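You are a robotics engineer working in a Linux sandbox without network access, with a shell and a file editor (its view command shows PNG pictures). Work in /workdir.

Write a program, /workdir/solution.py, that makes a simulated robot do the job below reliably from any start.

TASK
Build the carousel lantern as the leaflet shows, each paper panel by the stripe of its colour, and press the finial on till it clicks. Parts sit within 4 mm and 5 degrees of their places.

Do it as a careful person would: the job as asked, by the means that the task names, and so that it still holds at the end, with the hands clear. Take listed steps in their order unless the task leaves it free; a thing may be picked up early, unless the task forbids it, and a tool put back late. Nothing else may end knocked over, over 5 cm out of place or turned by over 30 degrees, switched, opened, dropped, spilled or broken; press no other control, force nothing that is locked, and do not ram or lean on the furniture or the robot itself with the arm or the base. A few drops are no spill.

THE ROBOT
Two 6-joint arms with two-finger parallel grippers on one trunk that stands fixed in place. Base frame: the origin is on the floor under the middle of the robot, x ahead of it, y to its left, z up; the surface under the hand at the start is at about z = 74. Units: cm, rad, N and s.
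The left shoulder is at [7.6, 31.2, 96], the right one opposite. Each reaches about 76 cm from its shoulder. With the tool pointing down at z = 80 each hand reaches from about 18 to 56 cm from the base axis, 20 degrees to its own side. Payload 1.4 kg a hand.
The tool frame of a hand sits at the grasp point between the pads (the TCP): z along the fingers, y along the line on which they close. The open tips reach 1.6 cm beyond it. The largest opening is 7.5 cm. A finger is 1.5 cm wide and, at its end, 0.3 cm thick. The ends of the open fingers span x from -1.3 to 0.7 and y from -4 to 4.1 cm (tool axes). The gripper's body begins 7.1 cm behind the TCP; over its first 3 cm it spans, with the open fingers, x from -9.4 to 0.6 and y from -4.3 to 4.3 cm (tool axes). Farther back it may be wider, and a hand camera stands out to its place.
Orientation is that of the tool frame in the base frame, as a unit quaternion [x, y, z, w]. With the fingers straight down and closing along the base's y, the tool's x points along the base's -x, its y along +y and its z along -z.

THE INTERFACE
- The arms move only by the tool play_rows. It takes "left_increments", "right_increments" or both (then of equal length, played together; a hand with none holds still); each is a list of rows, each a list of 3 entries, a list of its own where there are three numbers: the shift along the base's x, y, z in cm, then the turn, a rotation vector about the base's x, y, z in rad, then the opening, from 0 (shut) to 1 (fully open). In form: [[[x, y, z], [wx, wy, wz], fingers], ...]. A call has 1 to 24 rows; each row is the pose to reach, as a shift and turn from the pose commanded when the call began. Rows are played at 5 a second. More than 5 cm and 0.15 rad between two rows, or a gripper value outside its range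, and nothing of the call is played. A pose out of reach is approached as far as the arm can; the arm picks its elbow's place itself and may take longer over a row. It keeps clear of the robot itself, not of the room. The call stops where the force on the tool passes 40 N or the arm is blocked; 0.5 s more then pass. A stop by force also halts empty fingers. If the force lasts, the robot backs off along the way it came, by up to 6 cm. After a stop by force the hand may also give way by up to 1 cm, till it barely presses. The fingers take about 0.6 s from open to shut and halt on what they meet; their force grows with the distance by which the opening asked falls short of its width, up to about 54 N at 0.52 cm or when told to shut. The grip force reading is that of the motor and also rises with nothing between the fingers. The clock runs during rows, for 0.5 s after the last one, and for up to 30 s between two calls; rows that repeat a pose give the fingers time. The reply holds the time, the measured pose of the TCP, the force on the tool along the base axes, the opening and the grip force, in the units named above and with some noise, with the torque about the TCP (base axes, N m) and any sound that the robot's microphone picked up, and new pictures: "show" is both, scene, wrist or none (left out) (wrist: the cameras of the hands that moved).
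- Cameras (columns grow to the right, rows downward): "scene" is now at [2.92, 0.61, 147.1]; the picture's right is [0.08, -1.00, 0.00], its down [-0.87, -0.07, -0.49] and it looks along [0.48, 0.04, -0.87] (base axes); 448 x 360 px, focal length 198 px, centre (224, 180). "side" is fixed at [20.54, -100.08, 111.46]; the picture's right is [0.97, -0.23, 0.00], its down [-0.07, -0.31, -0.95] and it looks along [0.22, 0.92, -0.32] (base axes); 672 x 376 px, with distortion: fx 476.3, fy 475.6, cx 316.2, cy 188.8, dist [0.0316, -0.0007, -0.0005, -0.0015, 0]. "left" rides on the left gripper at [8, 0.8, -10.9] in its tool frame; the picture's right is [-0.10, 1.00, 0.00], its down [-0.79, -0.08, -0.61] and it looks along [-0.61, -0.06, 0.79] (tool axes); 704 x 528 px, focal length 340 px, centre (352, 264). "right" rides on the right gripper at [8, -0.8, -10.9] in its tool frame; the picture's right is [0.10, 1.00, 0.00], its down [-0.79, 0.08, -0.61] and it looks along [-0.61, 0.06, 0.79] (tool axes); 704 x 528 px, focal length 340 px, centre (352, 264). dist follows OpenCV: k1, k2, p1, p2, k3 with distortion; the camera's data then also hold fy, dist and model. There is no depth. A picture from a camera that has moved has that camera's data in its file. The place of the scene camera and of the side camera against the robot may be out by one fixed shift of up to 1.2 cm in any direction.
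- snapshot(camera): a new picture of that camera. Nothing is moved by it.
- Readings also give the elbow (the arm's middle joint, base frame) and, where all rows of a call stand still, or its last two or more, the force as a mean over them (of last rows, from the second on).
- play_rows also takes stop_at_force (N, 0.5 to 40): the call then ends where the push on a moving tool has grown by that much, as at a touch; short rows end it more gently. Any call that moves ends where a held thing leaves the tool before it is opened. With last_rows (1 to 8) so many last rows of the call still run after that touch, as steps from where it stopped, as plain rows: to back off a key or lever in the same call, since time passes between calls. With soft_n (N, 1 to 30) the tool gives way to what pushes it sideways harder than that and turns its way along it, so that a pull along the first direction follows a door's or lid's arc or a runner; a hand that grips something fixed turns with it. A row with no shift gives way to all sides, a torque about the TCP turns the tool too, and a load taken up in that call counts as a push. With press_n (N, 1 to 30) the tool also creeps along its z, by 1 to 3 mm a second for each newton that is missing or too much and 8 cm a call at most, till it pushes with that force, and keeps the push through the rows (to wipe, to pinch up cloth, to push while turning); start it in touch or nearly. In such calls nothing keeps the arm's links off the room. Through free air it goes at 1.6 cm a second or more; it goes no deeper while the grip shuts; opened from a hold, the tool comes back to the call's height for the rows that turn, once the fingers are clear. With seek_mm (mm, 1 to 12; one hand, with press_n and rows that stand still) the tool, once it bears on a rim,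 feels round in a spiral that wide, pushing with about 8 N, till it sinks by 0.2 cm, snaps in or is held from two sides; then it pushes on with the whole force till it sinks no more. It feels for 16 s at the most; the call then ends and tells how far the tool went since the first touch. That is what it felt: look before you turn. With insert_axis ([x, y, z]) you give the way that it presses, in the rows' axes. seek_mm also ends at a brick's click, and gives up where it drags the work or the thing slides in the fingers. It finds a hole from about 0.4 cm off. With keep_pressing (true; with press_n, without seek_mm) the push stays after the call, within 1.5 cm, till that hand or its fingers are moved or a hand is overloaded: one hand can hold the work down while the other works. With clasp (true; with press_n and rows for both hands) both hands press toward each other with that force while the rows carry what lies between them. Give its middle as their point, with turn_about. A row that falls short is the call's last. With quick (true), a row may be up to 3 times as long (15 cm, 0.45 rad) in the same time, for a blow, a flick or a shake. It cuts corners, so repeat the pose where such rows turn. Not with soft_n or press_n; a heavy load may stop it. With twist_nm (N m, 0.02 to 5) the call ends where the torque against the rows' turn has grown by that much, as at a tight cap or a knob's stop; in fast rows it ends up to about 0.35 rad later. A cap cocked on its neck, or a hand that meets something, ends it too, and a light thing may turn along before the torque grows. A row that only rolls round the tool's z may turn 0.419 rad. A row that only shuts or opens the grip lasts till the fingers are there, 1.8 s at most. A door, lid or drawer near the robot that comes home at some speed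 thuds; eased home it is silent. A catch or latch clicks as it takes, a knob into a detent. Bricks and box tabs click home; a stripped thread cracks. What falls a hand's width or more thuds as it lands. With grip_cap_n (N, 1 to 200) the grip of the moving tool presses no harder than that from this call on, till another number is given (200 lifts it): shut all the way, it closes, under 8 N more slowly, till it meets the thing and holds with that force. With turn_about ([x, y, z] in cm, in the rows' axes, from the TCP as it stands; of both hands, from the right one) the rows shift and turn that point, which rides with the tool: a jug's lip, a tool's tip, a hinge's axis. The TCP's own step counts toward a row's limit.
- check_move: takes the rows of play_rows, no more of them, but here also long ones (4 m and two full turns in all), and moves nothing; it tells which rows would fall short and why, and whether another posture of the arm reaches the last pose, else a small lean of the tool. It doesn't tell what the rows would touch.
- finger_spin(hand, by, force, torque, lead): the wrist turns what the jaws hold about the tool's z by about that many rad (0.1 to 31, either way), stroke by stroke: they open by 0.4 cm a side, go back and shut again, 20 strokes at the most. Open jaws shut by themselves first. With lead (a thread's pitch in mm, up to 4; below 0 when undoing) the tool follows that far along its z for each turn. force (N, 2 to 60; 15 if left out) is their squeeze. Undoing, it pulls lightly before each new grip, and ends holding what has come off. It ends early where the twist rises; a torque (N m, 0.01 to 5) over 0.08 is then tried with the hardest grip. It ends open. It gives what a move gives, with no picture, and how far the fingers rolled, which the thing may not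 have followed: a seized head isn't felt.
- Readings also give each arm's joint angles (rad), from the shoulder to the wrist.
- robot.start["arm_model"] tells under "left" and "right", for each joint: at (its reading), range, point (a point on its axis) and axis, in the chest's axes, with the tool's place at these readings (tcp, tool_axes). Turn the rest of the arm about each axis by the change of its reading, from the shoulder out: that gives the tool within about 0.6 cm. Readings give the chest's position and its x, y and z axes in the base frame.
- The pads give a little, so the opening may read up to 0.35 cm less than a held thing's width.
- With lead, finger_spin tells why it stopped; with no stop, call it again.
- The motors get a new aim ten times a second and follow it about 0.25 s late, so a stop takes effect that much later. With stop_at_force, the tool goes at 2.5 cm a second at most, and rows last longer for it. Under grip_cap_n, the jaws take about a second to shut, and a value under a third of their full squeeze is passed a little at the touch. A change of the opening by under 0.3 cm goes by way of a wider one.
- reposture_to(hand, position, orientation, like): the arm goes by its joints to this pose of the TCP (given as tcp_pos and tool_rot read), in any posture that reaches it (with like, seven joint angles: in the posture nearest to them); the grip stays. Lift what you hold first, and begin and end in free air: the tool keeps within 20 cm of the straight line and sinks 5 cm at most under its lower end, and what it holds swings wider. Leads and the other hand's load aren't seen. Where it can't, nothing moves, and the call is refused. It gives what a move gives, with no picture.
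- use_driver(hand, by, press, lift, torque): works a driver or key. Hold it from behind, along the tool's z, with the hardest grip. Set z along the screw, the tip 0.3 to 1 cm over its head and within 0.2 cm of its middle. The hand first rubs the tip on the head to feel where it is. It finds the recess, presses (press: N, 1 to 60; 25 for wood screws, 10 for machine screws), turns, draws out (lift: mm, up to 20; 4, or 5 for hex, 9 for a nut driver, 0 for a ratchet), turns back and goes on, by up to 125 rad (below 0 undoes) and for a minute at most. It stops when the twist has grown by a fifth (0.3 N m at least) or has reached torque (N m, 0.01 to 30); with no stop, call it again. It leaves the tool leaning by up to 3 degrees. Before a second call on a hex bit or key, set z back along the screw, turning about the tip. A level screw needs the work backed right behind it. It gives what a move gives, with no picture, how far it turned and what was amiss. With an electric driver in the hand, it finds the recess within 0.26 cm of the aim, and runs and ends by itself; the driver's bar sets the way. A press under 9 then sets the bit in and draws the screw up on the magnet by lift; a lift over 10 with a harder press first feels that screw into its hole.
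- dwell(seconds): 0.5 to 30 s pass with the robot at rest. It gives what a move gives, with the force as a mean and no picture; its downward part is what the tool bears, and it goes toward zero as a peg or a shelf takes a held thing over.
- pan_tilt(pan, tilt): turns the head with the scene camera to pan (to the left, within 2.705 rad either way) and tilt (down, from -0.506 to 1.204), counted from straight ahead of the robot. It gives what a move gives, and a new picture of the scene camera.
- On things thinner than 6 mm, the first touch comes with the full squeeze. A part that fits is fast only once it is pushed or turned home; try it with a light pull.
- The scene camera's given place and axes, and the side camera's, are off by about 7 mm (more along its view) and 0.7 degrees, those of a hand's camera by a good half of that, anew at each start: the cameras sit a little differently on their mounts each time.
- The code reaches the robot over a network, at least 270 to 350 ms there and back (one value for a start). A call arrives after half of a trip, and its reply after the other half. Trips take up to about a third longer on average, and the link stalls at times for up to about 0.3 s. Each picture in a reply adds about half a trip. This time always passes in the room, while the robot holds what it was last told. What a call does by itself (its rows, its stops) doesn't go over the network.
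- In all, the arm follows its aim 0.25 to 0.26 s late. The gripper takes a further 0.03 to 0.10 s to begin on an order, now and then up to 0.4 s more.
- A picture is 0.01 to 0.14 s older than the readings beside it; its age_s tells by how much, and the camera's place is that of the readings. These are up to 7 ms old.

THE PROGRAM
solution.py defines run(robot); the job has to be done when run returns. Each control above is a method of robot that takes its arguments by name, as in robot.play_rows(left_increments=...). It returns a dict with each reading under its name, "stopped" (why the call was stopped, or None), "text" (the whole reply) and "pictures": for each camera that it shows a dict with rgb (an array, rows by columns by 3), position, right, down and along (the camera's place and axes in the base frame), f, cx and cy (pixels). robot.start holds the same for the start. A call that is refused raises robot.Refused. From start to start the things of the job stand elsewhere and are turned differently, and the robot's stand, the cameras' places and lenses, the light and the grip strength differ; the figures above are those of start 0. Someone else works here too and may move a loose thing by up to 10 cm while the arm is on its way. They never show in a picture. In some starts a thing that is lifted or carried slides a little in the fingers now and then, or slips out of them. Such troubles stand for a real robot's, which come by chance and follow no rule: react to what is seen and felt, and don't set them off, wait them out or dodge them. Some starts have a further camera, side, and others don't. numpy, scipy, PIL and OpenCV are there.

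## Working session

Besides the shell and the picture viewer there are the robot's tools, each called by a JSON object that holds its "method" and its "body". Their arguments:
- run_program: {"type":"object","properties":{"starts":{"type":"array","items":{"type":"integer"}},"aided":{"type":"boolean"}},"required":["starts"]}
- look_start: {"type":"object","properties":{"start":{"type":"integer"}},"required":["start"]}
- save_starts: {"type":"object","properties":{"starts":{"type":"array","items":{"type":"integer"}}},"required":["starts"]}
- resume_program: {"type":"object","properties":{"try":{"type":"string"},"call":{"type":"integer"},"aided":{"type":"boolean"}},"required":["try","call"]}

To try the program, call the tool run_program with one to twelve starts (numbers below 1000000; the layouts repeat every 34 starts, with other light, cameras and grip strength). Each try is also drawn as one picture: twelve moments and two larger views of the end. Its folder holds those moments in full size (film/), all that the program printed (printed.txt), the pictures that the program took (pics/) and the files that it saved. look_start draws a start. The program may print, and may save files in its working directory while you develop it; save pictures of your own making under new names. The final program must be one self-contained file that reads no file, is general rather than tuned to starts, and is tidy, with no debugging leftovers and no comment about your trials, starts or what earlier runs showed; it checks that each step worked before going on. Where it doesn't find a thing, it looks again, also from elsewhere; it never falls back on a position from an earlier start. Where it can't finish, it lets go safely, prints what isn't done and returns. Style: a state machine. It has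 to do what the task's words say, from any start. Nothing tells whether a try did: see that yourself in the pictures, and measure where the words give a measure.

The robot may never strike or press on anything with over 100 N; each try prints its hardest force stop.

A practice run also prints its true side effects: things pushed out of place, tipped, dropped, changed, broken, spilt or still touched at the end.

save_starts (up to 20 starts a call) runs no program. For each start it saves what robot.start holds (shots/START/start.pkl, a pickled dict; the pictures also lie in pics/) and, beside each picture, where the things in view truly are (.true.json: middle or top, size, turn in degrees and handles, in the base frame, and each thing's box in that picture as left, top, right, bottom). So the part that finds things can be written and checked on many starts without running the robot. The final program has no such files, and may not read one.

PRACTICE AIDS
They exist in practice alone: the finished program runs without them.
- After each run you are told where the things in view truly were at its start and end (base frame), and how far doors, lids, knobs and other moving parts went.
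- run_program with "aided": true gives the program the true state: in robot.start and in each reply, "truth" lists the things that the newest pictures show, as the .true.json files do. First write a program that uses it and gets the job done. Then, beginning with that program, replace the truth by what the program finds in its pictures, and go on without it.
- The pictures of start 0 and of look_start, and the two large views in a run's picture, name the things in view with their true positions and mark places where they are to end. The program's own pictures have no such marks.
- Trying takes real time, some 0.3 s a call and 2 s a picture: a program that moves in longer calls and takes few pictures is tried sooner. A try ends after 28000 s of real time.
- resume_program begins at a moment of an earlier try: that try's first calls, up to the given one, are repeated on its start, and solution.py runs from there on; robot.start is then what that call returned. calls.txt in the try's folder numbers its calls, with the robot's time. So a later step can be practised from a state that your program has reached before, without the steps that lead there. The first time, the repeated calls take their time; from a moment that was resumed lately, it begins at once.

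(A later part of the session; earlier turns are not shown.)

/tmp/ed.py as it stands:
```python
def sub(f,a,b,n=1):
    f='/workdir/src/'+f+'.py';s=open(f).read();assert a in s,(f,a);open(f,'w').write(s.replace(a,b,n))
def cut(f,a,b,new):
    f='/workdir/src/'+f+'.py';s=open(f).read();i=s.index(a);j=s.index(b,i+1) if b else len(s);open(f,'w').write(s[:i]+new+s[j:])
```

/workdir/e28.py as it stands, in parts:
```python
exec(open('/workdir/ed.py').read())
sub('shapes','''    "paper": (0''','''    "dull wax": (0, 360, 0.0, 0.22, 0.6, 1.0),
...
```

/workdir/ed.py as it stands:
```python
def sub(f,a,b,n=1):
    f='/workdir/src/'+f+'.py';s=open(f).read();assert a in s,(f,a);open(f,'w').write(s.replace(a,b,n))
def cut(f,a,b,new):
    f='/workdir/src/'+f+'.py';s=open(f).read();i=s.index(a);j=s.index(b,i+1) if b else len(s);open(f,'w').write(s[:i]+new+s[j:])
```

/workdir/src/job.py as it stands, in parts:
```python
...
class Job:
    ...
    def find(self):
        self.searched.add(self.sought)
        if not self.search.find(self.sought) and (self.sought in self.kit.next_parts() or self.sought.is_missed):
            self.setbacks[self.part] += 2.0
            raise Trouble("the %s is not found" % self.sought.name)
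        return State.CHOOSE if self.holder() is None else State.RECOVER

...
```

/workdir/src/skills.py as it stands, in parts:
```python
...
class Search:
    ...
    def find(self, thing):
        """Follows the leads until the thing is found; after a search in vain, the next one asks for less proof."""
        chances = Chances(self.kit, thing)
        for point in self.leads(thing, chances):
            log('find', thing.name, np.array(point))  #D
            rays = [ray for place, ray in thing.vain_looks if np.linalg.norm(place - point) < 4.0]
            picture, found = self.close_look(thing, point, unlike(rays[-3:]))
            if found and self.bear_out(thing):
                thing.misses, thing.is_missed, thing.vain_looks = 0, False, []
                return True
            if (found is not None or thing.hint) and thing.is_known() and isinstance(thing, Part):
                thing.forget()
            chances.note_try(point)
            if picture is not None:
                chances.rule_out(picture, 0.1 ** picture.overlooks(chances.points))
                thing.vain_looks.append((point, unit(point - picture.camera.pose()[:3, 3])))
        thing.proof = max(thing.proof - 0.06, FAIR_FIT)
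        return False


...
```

```bash
cd /workdir && cat > e29.py <<'E'
exec(open('/workdir/ed.py').read())
sub('job','self.setbacks[self.part] += 2.0','self.setbacks[self.part] += 0.5')
sub('skills','thing.proof - 0.06','thing.proof - 0.05')
E
python e29.py; grep "TROUBLE" runs/0{19,20}_start*/log.txt | grep -v "start132" | sed 's/runs.//;s/.log.txt//' | cut -c1-130; for s in 126 130 113 133 134; do echo == $s; grep ">> FIT.*panel\|>> SEAT.*panel\|TROUBLE\|>> CHECK.*panel" runs/020_start$s/log.txt | cut -c1-140 | awk '$1>800'; done
```

```text
019_start36: 290 TROUBLE Changed('the spindle has slid in the fingers')
019_start36:1101 TROUBLE Changed('the finial has moved')
019_start37: 949 TROUBLE Trouble('the right arm was stopped on its way')
019_start37: 949 TROUBLE Trouble('the top frame has slipped out of the fingers')
019_start37:1011 TROUBLE Changed('the top frame has slid in the fingers')
019_start39:1585 TROUBLE Trouble('the finial is not found')
019_start39:1702 TROUBLE Trouble('the finial is not found')
019_start39:1819 TROUBLE Trouble('the finial is not found')
019_start43: 840 TROUBLE Trouble('the red panel sticks on its way down')
019_start47: 567 TROUBLE Changed('the post 3 has slid in the fingers')
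020_start110: 928 TROUBLE Changed('the blue panel has slid in the fingers')
020_start122:  35 TROUBLE Trouble('the left arm was stopped on its way')
020_start126:1005 TROUBLE Changed('the rack is not seen where it was')
020_start126:1220 TROUBLE Trouble('the blue panel sticks on its way down')
020_start126:1456 TROUBLE Trouble('the blue panel sticks on its way down')
020_start126:1641 TROUBLE Changed('the yellow panel has slid in the fingers')
020_start130: 407 TROUBLE Changed('the spindle has slid in the fingers')
020_start130: 422 TROUBLE Changed('the spindle has slid in the fingers')
020_start130: 911 TROUBLE Trouble('the green panel sticks on its way down')
020_start130:1173 TROUBLE Trouble('the red panel is not seen where it was')
020_start130:1220 TROUBLE Trouble('the fingers do not get round the red panel')
020_start130:1294 TROUBLE Changed('the red panel has slid in the fingers')
020_start131: 742 TROUBLE Trouble('the green panel is not seen where it was')
020_start131: 800 TROUBLE Changed('the green panel has slid in the fingers')
020_start131: 988 TROUBLE Changed('the red panel has slid in the fingers')
020_start131:1042 TROUBLE Changed('the rack is not seen where it was')
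020_start131:1094 TROUBLE Changed('the blue panel has slid in the fingers')
020_start131:1205 TROUBLE Changed('the yellow panel has slid in the fingers')
020_start133:1106 TROUBLE Trouble('the yellow panel sticks on its way down')
== 126
 934 >> FIT plain green panel mm[-3.0 0.8 -12.3] deg[-0.5 2.5 0.8] [ 0.4 11.8]
 961 >> FIT rock green panel mm[1.1 0.9 -8.6] deg[0.2 1.1 0.2] [ 0.2 12.2]
 965 >> SEAT green panel mm[0.2 -0.6 89.7] deg[0.0 0.5 -0.1] 0.07 8.98 [ 9.8 -1.9  2. ]
 969 >> SEAT green panel mm[0.5 -0.2 52.8] deg[0.0 -0.1 0.2] 0.08 5.28 [ 1.4 -0.2  1.6]
 973 >> SEAT green panel mm[0.3 -0.0 21.7] deg[-0.1 0.2 0.1] 0.04 2.18 [-1.  -0.8  1.8]
 977 >> SEAT green panel mm[0.0 -0.2 0.2] deg[-0.1 0.2 -0.2] 0.03 0.02 [-0.9 -0.3  3.3]
 984 >> CHECK green panel True mm[0.8 -0.1 -0.2] deg[0.0 0.2 -0.4]
1005 TROUBLE Changed('the rack is not seen where it was')
1081 >> FIT plain red panel mm[-0.3 -0.5 -9.0] deg[-0.6 2.5 -0.2] [ 0.1 12.2]
1085 >> SEAT red panel mm[0.8 -1.7 89.4] deg[-0.2 0.1 -0.2] 0.20 8.96 [ 6.3 -0.6  0.8]
1089 >> SEAT red panel mm[0.0 -0.4 58.0] deg[0.0 0.1 -0.3] 0.05 5.80 [-0.1 -0.5  2.4]
1093 >> SEAT red panel mm[0.2 0.7 26.9] deg[0.3 -0.1 0.0] 0.07 2.73 [-0.1  0.2  1.2]
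1097 >> SEAT red panel mm[1.2 -0.3 0.2] deg[0.1 -0.4 0.0] 0.13 0.03 [ 1.  -0.4  5. ]
1104 >> CHECK red panel True mm[1.3 -0.2 -0.0] deg[-0.1 -0.2 -0.0]
1173 >> FIT plain blue panel mm[-5.6 5.2 0.1] deg[0.2 0.4 -0.2] [ 0.8 13. ]
1199 >> FIT rock blue panel mm[0.3 0.6 -9.1] deg[-1.1 -1.3 -0.3] [ 0.1 12.2]
1203 >> SEAT blue panel mm[1.7 -0.1 90.8] deg[-0.1 -0.3 0.2] 0.19 9.09 [4.4 3.6 0.3]
1207 >> SEAT blue panel mm[-0.4 -0.4 59.3] deg[-0.3 -0.3 1.2] 0.18 5.96 [-0.8  0.7  2.5]
1212 >> SEAT blue panel mm[1.2 0.9 32.6] deg[0.3 -0.2 0.1] 0.16 3.29 [-1.1 -1.6  4.1]
1220 >> SEAT blue panel mm[7.5 -0.6 -0.0] deg[0.2 -1.5 -0.3] 0.79 0.02 [-0.3 -1.4  3.8]
1220 TROUBLE Trouble('the blue panel sticks on its way down')
1328 >> FIT plain blue panel mm[-0.3 -4.1 0.1] deg[-0.6 -0.5 -0.7] [ 0.4 13.1]
1343 >> FIT rock blue panel mm[-0.8 -4.5 0.7] deg[-0.3 -0.3 -0.5] [ 0.5 13.1]
1376 >> FIT plain blue panel mm[-1.4 -3.0 -0.1] deg[-0.1 1.0 -0.5] [ 0.4 13. ]
1417 >> FIT stir blue panel mm[-3.0 -5.0 -3.7] deg[0.7 -1.2 1.0] [ 0.6 12.7]
1448 >> FIT plain blue panel mm[1.3 0.2 -8.1] deg[0.9 -0.3 0.2] [ 0.2 12.3]
1452 >> SEAT blue panel mm[1.1 -0.3 88.3] deg[0.2 -0.0 0.2] 0.14 8.85 [ 6.9 -8.   2.1]
1456 >> SEAT blue panel mm[0.7 7.7 58.7] deg[2.8 -0.2 0.7] 0.79 6.19 [0.2 0.1 2. ]
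1456 TROUBLE Trouble('the blue panel sticks on its way down')
1499 >> FIT plain blue panel mm[-1.3 -2.2 0.4] deg[-0.1 -0.3 -0.0] [ 0.3 13. ]
1525 >> FIT rock blue panel mm[-0.6 -4.4 0.4] deg[-0.2 -0.5 -0.9] [ 0.5 13.1]
1545 >> FIT plain blue panel mm[-1.2 -1.2 0.4] deg[0.1 -0.5 -0.1] [ 0.2 13.1]
1558 >> FIT stir blue panel mm[1.6 -0.6 -11.8] deg[1.7 -0.9 0.1] [ 0.2 12. ]
1562 >> SEAT blue panel mm[1.1 0.7 86.4] deg[0.1 -0.1 0.4] 0.17 8.64 [ 6.4 -7.4  1.7]
1566 >> SEAT blue panel mm[0.6 4.6 55.8] deg[0.3 -0.3 0.6] 0.48 5.62 [-0.4 -0.7  2.7]
1571 >> SEAT blue panel mm[-0.5 -0.2 33.1] deg[-0.5 -0.3 -0.0] 0.05 3.37 [-2.2  0.1  4.8]
1576 >> SEAT blue panel mm[0.9 3.4 0.8] deg[0.1 0.2 0.6] 0.38 0.09 [-1.  -0.3  4.8]
1583 >> CHECK blue panel True mm[1.1 1.0 0.0] deg[0.3 -0.3 0.7]
1641 TROUBLE Changed('the yellow panel has slid in the fingers')
1668 >> FIT plain yellow panel mm[-0.0 0.3 -6.9] deg[-1.4 -1.1 -0.2] [ 0.  12.5]
1672 >> SEAT yellow panel mm[-0.0 -0.8 92.0] deg[-0.3 -0.3 -0.2] 0.09 9.24 [5.2 2.9 1.4]
1676 >> SEAT yellow panel mm[-0.3 -0.7 60.3] deg[-0.4 -0.1 0.0] 0.08 6.07 [0.4 1.2 2.7]
1679 >> SEAT yellow panel mm[-0.3 -0.2 29.6] deg[-0.2 -0.2 -0.0] 0.03 2.98 [0.  0.9 1.9]
1684 >> SEAT yellow panel mm[0.2 0.1 6.9] deg[-0.1 -0.0 -0.1] 0.03 0.70 [0.  1.4 2.8]
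1690 >> CHECK yellow panel True mm[0.6 -0.3 0.2] deg[0.0 -0.2 -0.5]
== 130
 898 >> FIT plain green panel mm[-0.7 0.2 -9.2] deg[-0.2 2.4 0.5] [ 0.1 12.1]
 902 >> SEAT green panel mm[-1.0 -1.4 88.6] deg[-0.2 0.3 -0.6] 0.22 8.89 [ 5.2 -1.8  1. ]
 907 >> SEAT green panel mm[-0.2 -0.6 56.3] deg[0.1 0.3 0.2] 0.07 5.64 [-0.2 -0.8  1.2]
 911 >> SEAT green panel mm[-3.1 3.6 24.7] deg[-0.0 0.5 -1.9] 0.63 2.48 [ 0.5 -1.9  3. ]
 911 TROUBLE Trouble('the green panel sticks on its way down')
 949 >> FIT plain green panel mm[1.0 7.6 -0.9] deg[1.4 1.3 0.4] [ 0.8 13.1]
 996 >> FIT rock green panel mm[1.0 18.8 5.2] deg[3.5 3.2 0.5] [ 1.9 13.9]
1041 >> FIT plain green panel mm[0.4 23.1 8.4] deg[5.3 2.1 0.4] [ 2.3 14.5]
1092 >> FIT stir green panel mm[0.3 18.2 6.6] deg[5.7 3.8 -0.1] [ 1.9 14.3]
1133 >> FIT plain green panel mm[-0.8 0.3 -11.1] deg[-0.1 2.4 0.3] [ 0.1 11.9]
1137 >> SEAT green panel mm[-1.2 -0.0 86.6] deg[-0.1 0.6 -0.4] 0.16 8.68 [ 4.8 -1.1  1. ]
1141 >> SEAT green panel mm[-0.9 -0.6 50.6] deg[-0.1 0.1 0.6] 0.17 5.07 [-0.7 -1.3  1.6]
1145 >> SEAT green panel mm[-1.1 -0.5 20.7] deg[0.1 -0.0 -0.1] 0.13 2.08 [ 0.5 -1.3  2.4]
1150 >> SEAT green panel mm[-1.3 -0.0 -0.1] deg[0.1 0.1 -0.5] 0.18 0.01 [ 1.1 -2.   4.8]
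1157 >> CHECK green panel True mm[0.9 0.8 -0.3] deg[-0.2 -0.0 -0.8]
1173 TROUBLE Trouble('the red panel is not seen where it was')
1220 TROUBLE Trouble('the fingers do not get round the red panel')
1294 TROUBLE Changed('the red panel has slid in the fingers')
1337 >> FIT plain red panel mm[2.3 -0.8 -4.6] deg[-0.0 -0.7 0.5] [ 0.3 12.5]
1341 >> SEAT red panel mm[0.2 -0.9 99.0] deg[-0.5 -0.4 -0.4] 0.11 9.96 [ 7.4 -4.   1. ]
1345 >> SEAT red panel mm[0.5 2.1 66.3] deg[0.1 -0.1 0.2] 0.23 6.65 [1.5 1.2 2.8]
1350 >> SEAT red panel mm[0.3 0.6 33.9] deg[-0.0 -0.1 -0.2] 0.08 3.39 [0.9 0.2 3.4]
1355 >> SEAT red panel mm[-1.0 0.1 6.1] deg[-0.0 0.3 -0.4] 0.15 0.61 [0.7 0.3 3.1]
1363 >> CHECK red panel True mm[-0.9 -0.3 -1.1] deg[-0.3 0.5 -0.6]
1439 >> FIT plain blue panel mm[0.0 6.3 0.5] deg[0.3 1.0 -1.3] [ 0.6 13.1]
1472 >> FIT rock blue panel mm[0.2 -1.0 -12.5] deg[-2.8 -2.1 -0.0] [ 0.1 12.1]
1476 >> SEAT blue panel mm[-0.1 -0.3 89.4] deg[-0.3 -0.2 0.1] 0.03 8.97 [-0.5  1.4  3.3]
1480 >> SEAT blue panel mm[0.7 0.0 58.2] deg[-0.3 -0.3 -0.0] 0.08 5.85 [-0.6  0.2  3.1]
1483 >> SEAT blue panel mm[0.4 0.8 27.7] deg[0.2 -0.0 -0.9] 0.17 2.79 [ 1.4 -1.9  2.7]
1488 >> SEAT blue panel mm[1.6 2.2 8.5] deg[0.4 -0.3 -0.4] 0.30 0.89 [-0.5  0.7  4. ]
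1505 >> CHECK blue panel True mm[-2.1 0.7 -1.4] deg[0.1 -0.1 -0.3]
1583 >> FIT plain yellow panel mm[1.3 0.9 -3.0] deg[-0.3 0.9 0.4] [ 0.2 12.7]
1602 >> FIT rock yellow panel mm[-1.1 -0.1 -9.1] deg[-0.9 1.8 -0.1] [ 0.1 12.2]
1605 >> SEAT yellow panel mm[-0.0 0.1 88.8] deg[0.1 0.3 -0.1] 0.02 8.90 [ 4.9 -7.1  2.4]
1609 >> SEAT yellow panel mm[0.3 0.3 57.9] deg[-0.2 -0.1 0.0] 0.04 5.82 [-0.6 -1.1  3.1]
1613 >> SEAT yellow panel mm[-0.1 0.6 26.4] deg[0.0 -0.1 0.2] 0.07 2.64 [0.2 0.1 3. ]
1617 >> SEAT yellow panel mm[-0.0 0.8 0.1] deg[0.1 -0.0 0.2] 0.08 0.03 [ 0.1 -0.4  4. ]
1626 >> CHECK yellow panel True mm[0.2 1.4 0.1] deg[0.2 0.5 -0.1]
== 113
 802 >> SEAT green panel mm[0.4 -1.6 55.6] deg[-0.2 -0.0 0.2] 0.18 5.58 [ 0.2 -0.8  2.1]
 806 >> SEAT green panel mm[-0.1 -1.2 23.9] deg[-0.1 0.1 -0.2] 0.13 2.40 [ 0.6 -0.5  2.7]
 811 >> SEAT green panel mm[-0.2 -0.1 0.0] deg[0.1 0.1 -0.0] 0.02 0.01 [ 0.9 -0.1  4.5]
 817 >> CHECK green panel True mm[0.4 -0.0 0.3] deg[-0.0 -0.3 -0.1]
 876 >> FIT plain red panel mm[-0.4 0.9 -8.9] deg[1.0 1.3 0.1] [ 0.1 12.2]
 880 >> SEAT red panel mm[0.1 0.5 89.0] deg[0.2 0.2 0.1] 0.06 8.93 [ 6.8 -5.2  1.2]
 884 >> SEAT red panel mm[0.1 -0.7 60.6] deg[-0.2 -0.1 -0.1] 0.08 6.08 [ 5.5 -4.1  1.9]
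 888 >> SEAT red panel mm[0.9 -0.1 31.1] deg[0.1 -0.1 0.1] 0.10 3.12 [ 0.8 -0.2  2.9]
 893 >> SEAT red panel mm[1.0 -0.6 0.1] deg[-0.1 -0.3 0.1] 0.13 0.02 [0.4 0.7 5.3]
 899 >> CHECK red panel True mm[1.6 -0.0 0.3] deg[0.2 -0.3 0.3]
 945 >> FIT plain blue panel mm[0.9 1.0 -9.8] deg[1.3 -1.4 -0.0] [ 0.1 12.2]
 949 >> SEAT blue panel mm[-0.4 1.3 89.0] deg[0.4 -0.2 -0.0] 0.14 8.95 [ 4.4 -6.5  1.8]
 953 >> SEAT blue panel mm[-0.4 0.0 58.8] deg[-0.0 0.1 0.2] 0.06 5.88 [-0.5 -0.1  2.6]
 957 >> SEAT blue panel mm[0.0 -0.1 27.4] deg[-0.2 0.0 0.2] 0.03 2.76 [ 0.7 -0.2  2.7]
 962 >> SEAT blue panel mm[0.1 0.5 0.5] deg[0.1 0.0 -0.3] 0.07 0.07 [0.3 0.5 4.2]
 968 >> CHECK blue panel True mm[-1.4 0.6 0.7] deg[0.0 0.4 -0.4]
1087 >> FIT plain yellow panel mm[-3.5 -3.3 0.6] deg[0.4 0.9 0.2] [ 0.5 13.1]
1100 >> FIT rock yellow panel mm[-6.0 -5.0 -0.3] deg[-0.6 0.2 0.5] [ 0.8 13. ]
1114 >> FIT plain yellow panel mm[-3.6 -2.4 0.1] deg[-0.1 -0.1 0.3] [ 0.5 13. ]
1136 >> FIT stir yellow panel mm[-3.2 -7.7 -1.4] deg[-1.0 -0.4 0.5] [ 0.9 13. ]
1159 >> FIT plain yellow panel mm[1.0 0.9 -10.2] deg[1.0 -1.2 -0.3] [ 0.2 12.1]
1163 >> SEAT yellow panel mm[-0.8 -1.0 88.1] deg[-0.4 0.7 0.6] 0.18 8.85 [ 3.7 -9.   0.9]
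1168 >> SEAT yellow panel mm[-0.7 1.3 57.1] deg[0.6 0.1 0.0] 0.15 5.78 [ 0.  -0.8  2.7]
1172 >> SEAT yellow panel mm[0.1 0.2 27.3] deg[0.0 0.1 0.0] 0.02 2.74 [ 0.1 -0.3  2.2]
1176 >> SEAT yellow panel mm[0.4 0.1 0.4] deg[-0.1 -0.1 0.1] 0.06 0.06 [ 0.2 -0.2  2.7]
1184 >> CHECK yellow panel True mm[0.3 0.4 -0.4] deg[0.4 0.0 0.4]
== 133
 892 >> FIT plain red panel mm[0.9 -0.0 -10.7] deg[0.3 -2.4 -0.2] [ 0.1 12. ]
 896 >> SEAT red panel mm[-1.7 -0.5 87.2] deg[-0.2 0.3 0.1] 0.19 8.74 [10.4  0.2  1.2]
 900 >> SEAT red panel mm[-0.4 0.5 59.1] deg[0.1 0.2 -0.0] 0.06 5.92 [ 6.1 -0.2 -0.4]
 903 >> SEAT red panel mm[0.6 -0.0 28.7] deg[0.2 -0.6 -0.0] 0.06 2.89 [0.9 0.4 2.2]
 908 >> SEAT red panel mm[-0.4 -0.5 -0.2] deg[-0.0 0.1 0.2] 0.08 -0.01 [0.2 0.  2. ]
 915 >> CHECK red panel True mm[-1.0 -0.3 -1.0] deg[-0.1 -0.1 0.2]
1029 >> FIT plain blue panel mm[-0.1 -0.8 -8.4] deg[1.1 1.2 0.1] [ 0.1 12.3]
1033 >> SEAT blue panel mm[0.3 0.7 92.0] deg[0.2 -0.0 0.1] 0.08 9.22 [4.7 4.1 1.9]
1036 >> SEAT blue panel mm[0.2 -0.6 61.0] deg[-0.1 -0.2 -0.4] 0.10 6.12 [ 0.  -1.   2.7]
1040 >> SEAT blue panel mm[0.3 -0.3 30.1] deg[-0.0 -0.1 0.1] 0.04 3.01 [0.2 1.3 2.7]
1045 >> SEAT blue panel mm[-0.0 -0.4 0.0] deg[0.1 0.1 0.2] 0.04 0.02 [-0.7  0.3  4.7]
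1051 >> CHECK blue panel True mm[0.0 -0.1 0.5] deg[0.3 0.1 0.2]
1102 >> FIT plain yellow panel mm[-0.9 -1.1 -11.8] deg[-1.6 0.8 -0.0] [ 0.1 12. ]
1106 >> SEAT yellow panel mm[-5.8 -3.4 84.7] deg[-0.4 0.9 1.3] 0.81 8.52 [ 8.8 -6.5  2.9]
1106 TROUBLE Trouble('the yellow panel sticks on its way down')
1143 >> FIT plain yellow panel mm[-0.7 0.4 -10.0] deg[-1.1 0.8 -0.0] [ 0.1 12.1]
1146 >> SEAT yellow panel mm[-0.6 -3.9 85.7] deg[-0.6 0.2 0.6] 0.41 8.64 [ 8.  -5.8  1.9]
1151 >> SEAT yellow panel mm[-0.5 -0.9 55.1] deg[-0.2 0.2 -0.7] 0.16 5.53 [ 4.3 -4.5  1.2]
1155 >> SEAT yellow panel mm[-0.3 -0.2 25.1] deg[-0.1 -0.1 0.2] 0.06 2.52 [0.8 0.4 2.5]
1160 >> SEAT yellow panel mm[-0.6 1.3 0.3] deg[0.3 0.1 0.2] 0.15 0.07 [0.2 0.4 4.5]
1166 >> CHECK yellow panel True mm[-0.7 0.8 0.1] deg[0.0 0.3 0.3]
== 134
 854 >> FIT plain red panel mm[5.7 -5.5 0.6] deg[-0.4 -0.9 0.1] [ 0.8 13.1]
 872 >> FIT rock red panel mm[-2.2 3.1 -17.0] deg[2.2 1.2 -0.1] [ 0.4 11.5]
 885 >> FIT plain red panel mm[6.9 -4.3 0.4] deg[-0.3 -0.8 -0.1] [ 0.8 13.1]
 899 >> FIT stir red panel mm[5.4 -9.6 0.6] deg[-0.5 -0.1 0.1] [ 1.1 13.1]
 914 >> FIT plain red panel mm[7.6 -5.4 0.6] deg[-0.1 -0.7 0.3] [ 1.  13.1]
 935 >> FIT rock red panel mm[-2.6 1.6 -13.0] deg[1.7 1.7 -0.1] [ 0.3 11.9]
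 939 >> SEAT red panel mm[-0.4 3.6 84.1] deg[0.8 0.3 0.2] 0.37 8.50 [ 7.6 -5.9  1.6]
 943 >> SEAT red panel mm[-1.3 0.4 52.3] deg[0.2 0.4 0.1] 0.15 5.26 [ 0.4 -0.1  2. ]
 947 >> SEAT red panel mm[-1.3 1.1 19.9] deg[0.3 0.2 -0.0] 0.17 2.02 [0.  0.6 2.7]
 951 >> SEAT red panel mm[-0.6 0.2 0.6] deg[0.1 0.0 -0.1] 0.08 0.07 [0.5 0.6 4.9]
 957 >> CHECK red panel True mm[-0.5 0.4 0.3] deg[0.2 0.3 0.6]
1002 >> FIT plain blue panel mm[0.6 -0.2 -9.3] deg[0.9 -1.8 0.2] [ 0.1 12.2]
1006 >> SEAT blue panel mm[0.1 0.2 88.5] deg[0.2 -0.1 -0.0] 0.02 8.88 [ 5.9 -8.2  1.9]
1010 >> SEAT blue panel mm[0.6 0.0 56.2] deg[0.0 0.0 0.1] 0.07 5.62 [-0.3  0.   2.9]
1013 >> SEAT blue panel mm[0.5 -0.2 22.5] deg[0.2 -0.0 0.1] 0.07 2.26 [-0.1 -0.7  2.4]
1018 >> SEAT blue panel mm[0.1 -0.9 0.1] deg[-0.0 -0.0 0.1] 0.09 0.02 [0.2 0.3 4.4]
1024 >> CHECK blue panel True mm[0.2 -0.5 0.4] deg[0.1 -0.2 0.3]
1141 >> FIT plain yellow panel mm[-0.3 0.2 -8.2] deg[-1.9 -1.1 -0.0] [ 0.  12.4]
1145 >> SEAT yellow panel mm[-1.2 -0.3 92.2] deg[-0.2 0.0 0.7] 0.20 9.24 [3.3 2.7 2.4]
1149 >> SEAT yellow panel mm[-0.5 -0.7 60.0] deg[-0.4 0.1 0.1] 0.10 6.05 [ 0.2 -1.3  2.4]
1152 >> SEAT yellow panel mm[-0.4 0.1 29.5] deg[0.1 0.1 -0.1] 0.05 2.96 [ 1.2 -1.   3.3]
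1157 >> SEAT yellow panel mm[-0.4 1.0 0.2] deg[0.2 0.1 -0.3] 0.12 0.04 [ 0.  -1.   4.8]
1164 >> CHECK yellow panel True mm[-0.3 0.9 -0.5] deg[0.0 0.7 -0.6]
```

```bash
cd /workdir && ls && wc -l src/*.py && cat mk.sh
```

```text
__pycache__
an10.py
an11.py
an5.pkl
an5.py
an6.py
an7.py
an8.py
an9.py
arm1.pkl
ba.py
cams9.pkl
cams9b.pkl
chk.py
dev.py
dr.py
dry.py
e1.py
e2.py
e20.py
e21.py
e22.py
e23.py
e24.py
e25.py
e26.py
e27.py
e28.py
e29.py
e3.py
ed.py
fitarm.py
fitarm2.py
fitarm3.py
fitbase.py
gridv.py
kin0.py
lg.sh
log.txt
mk.sh
mos.py
off.py
off2.py
off8.py
offold.py
old
ortho.py
pics
plot.py
reach1.py
res.py
runs
s19.sh
sh.py
shots
solution.py
src
st.py
start0
t1.py
t10.py
t100.py
t10o.py
t11.py
t12.py
t13.py
t14.py
t15.py
t16.py
t17.py
t18.py
t19.py
t2.py
t20.py
t21.py
t22.py
t23.py
t24.py
t25.py
t26.py
t27.py
t28.py
t29.py
t3.py
t30.py
t31.py
t32.py
t33.py
t34.py
t35.py
t36.py
t37.py
t38.py
t39.py
t4.py
t40.py
t41.py
t42.py
t43.py
t44.py
t45.py
t46.py
t47.py
t48.py
t49.py
t5.py
t50.py
t51.py
t52.py
t53.py
t54.py
t55.py
t56.py
t57.py
t58.py
t59.py
t6.py
t60.py
t61.py
t62.py
t63.py
t64.py
t65.py
t7.py
t70.py
t71.py
t72.py
t73.py
t74.py
t75.py
t76.py
t77.py
t78.py
t79.py
t8.py
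t80.py
t81.py
t82.py
t83.py
t84.py
t85.py
t86.py
t87.py
t88.py
t89.py
t9.py
t90.py
t91.py
t92.py
t93.py
t94.py
t95.py
t96.py
t97.py
t98.py
t99.py
tri0.py
tt.py
v
viz.py
zz.py
   455 src/arm.py
   226 src/choice.py
    39 src/debug.py
    17 src/ex1.py
    29 src/ex10.py
    31 src/ex2.py
    22 src/ex3.py
    15 src/ex4.py
    18 src/ex5.py
    67 src/ex6.py
    76 src/ex7.py
    38 src/ex8.py
   103 src/ex9.py
    49 src/explore_lib.py
   137 src/geom.py
    10 src/head.py
   314 src/job.py
    93 src/kin.py
   551 src/parts.py
   223 src/plan.py
   338 src/shapes.py
     7 src/short.py
   603 src/skills.py
    19 src/truth.py
   361 src/vision.py
   149 src/world.py
  3990 total
#!/bin/sh
# ./mk.sh d  -> debug build;  ./mk.sh -> final build
cd /workdir; F="src/geom.py src/kin.py src/shapes.py src/world.py src/vision.py src/arm.py src/plan.py src/parts.py src/choice.py src/skills.py src/job.py"
if [ "$1" = d ]; then shift; cat $F src/debug.py $(for m in "$@"; do echo src/$m.py; done) > solution.py; else cat src/head.py $F | grep -v '#D$' > solution.py; fi
python -m py_compile solution.py; wc -l solution.py
```

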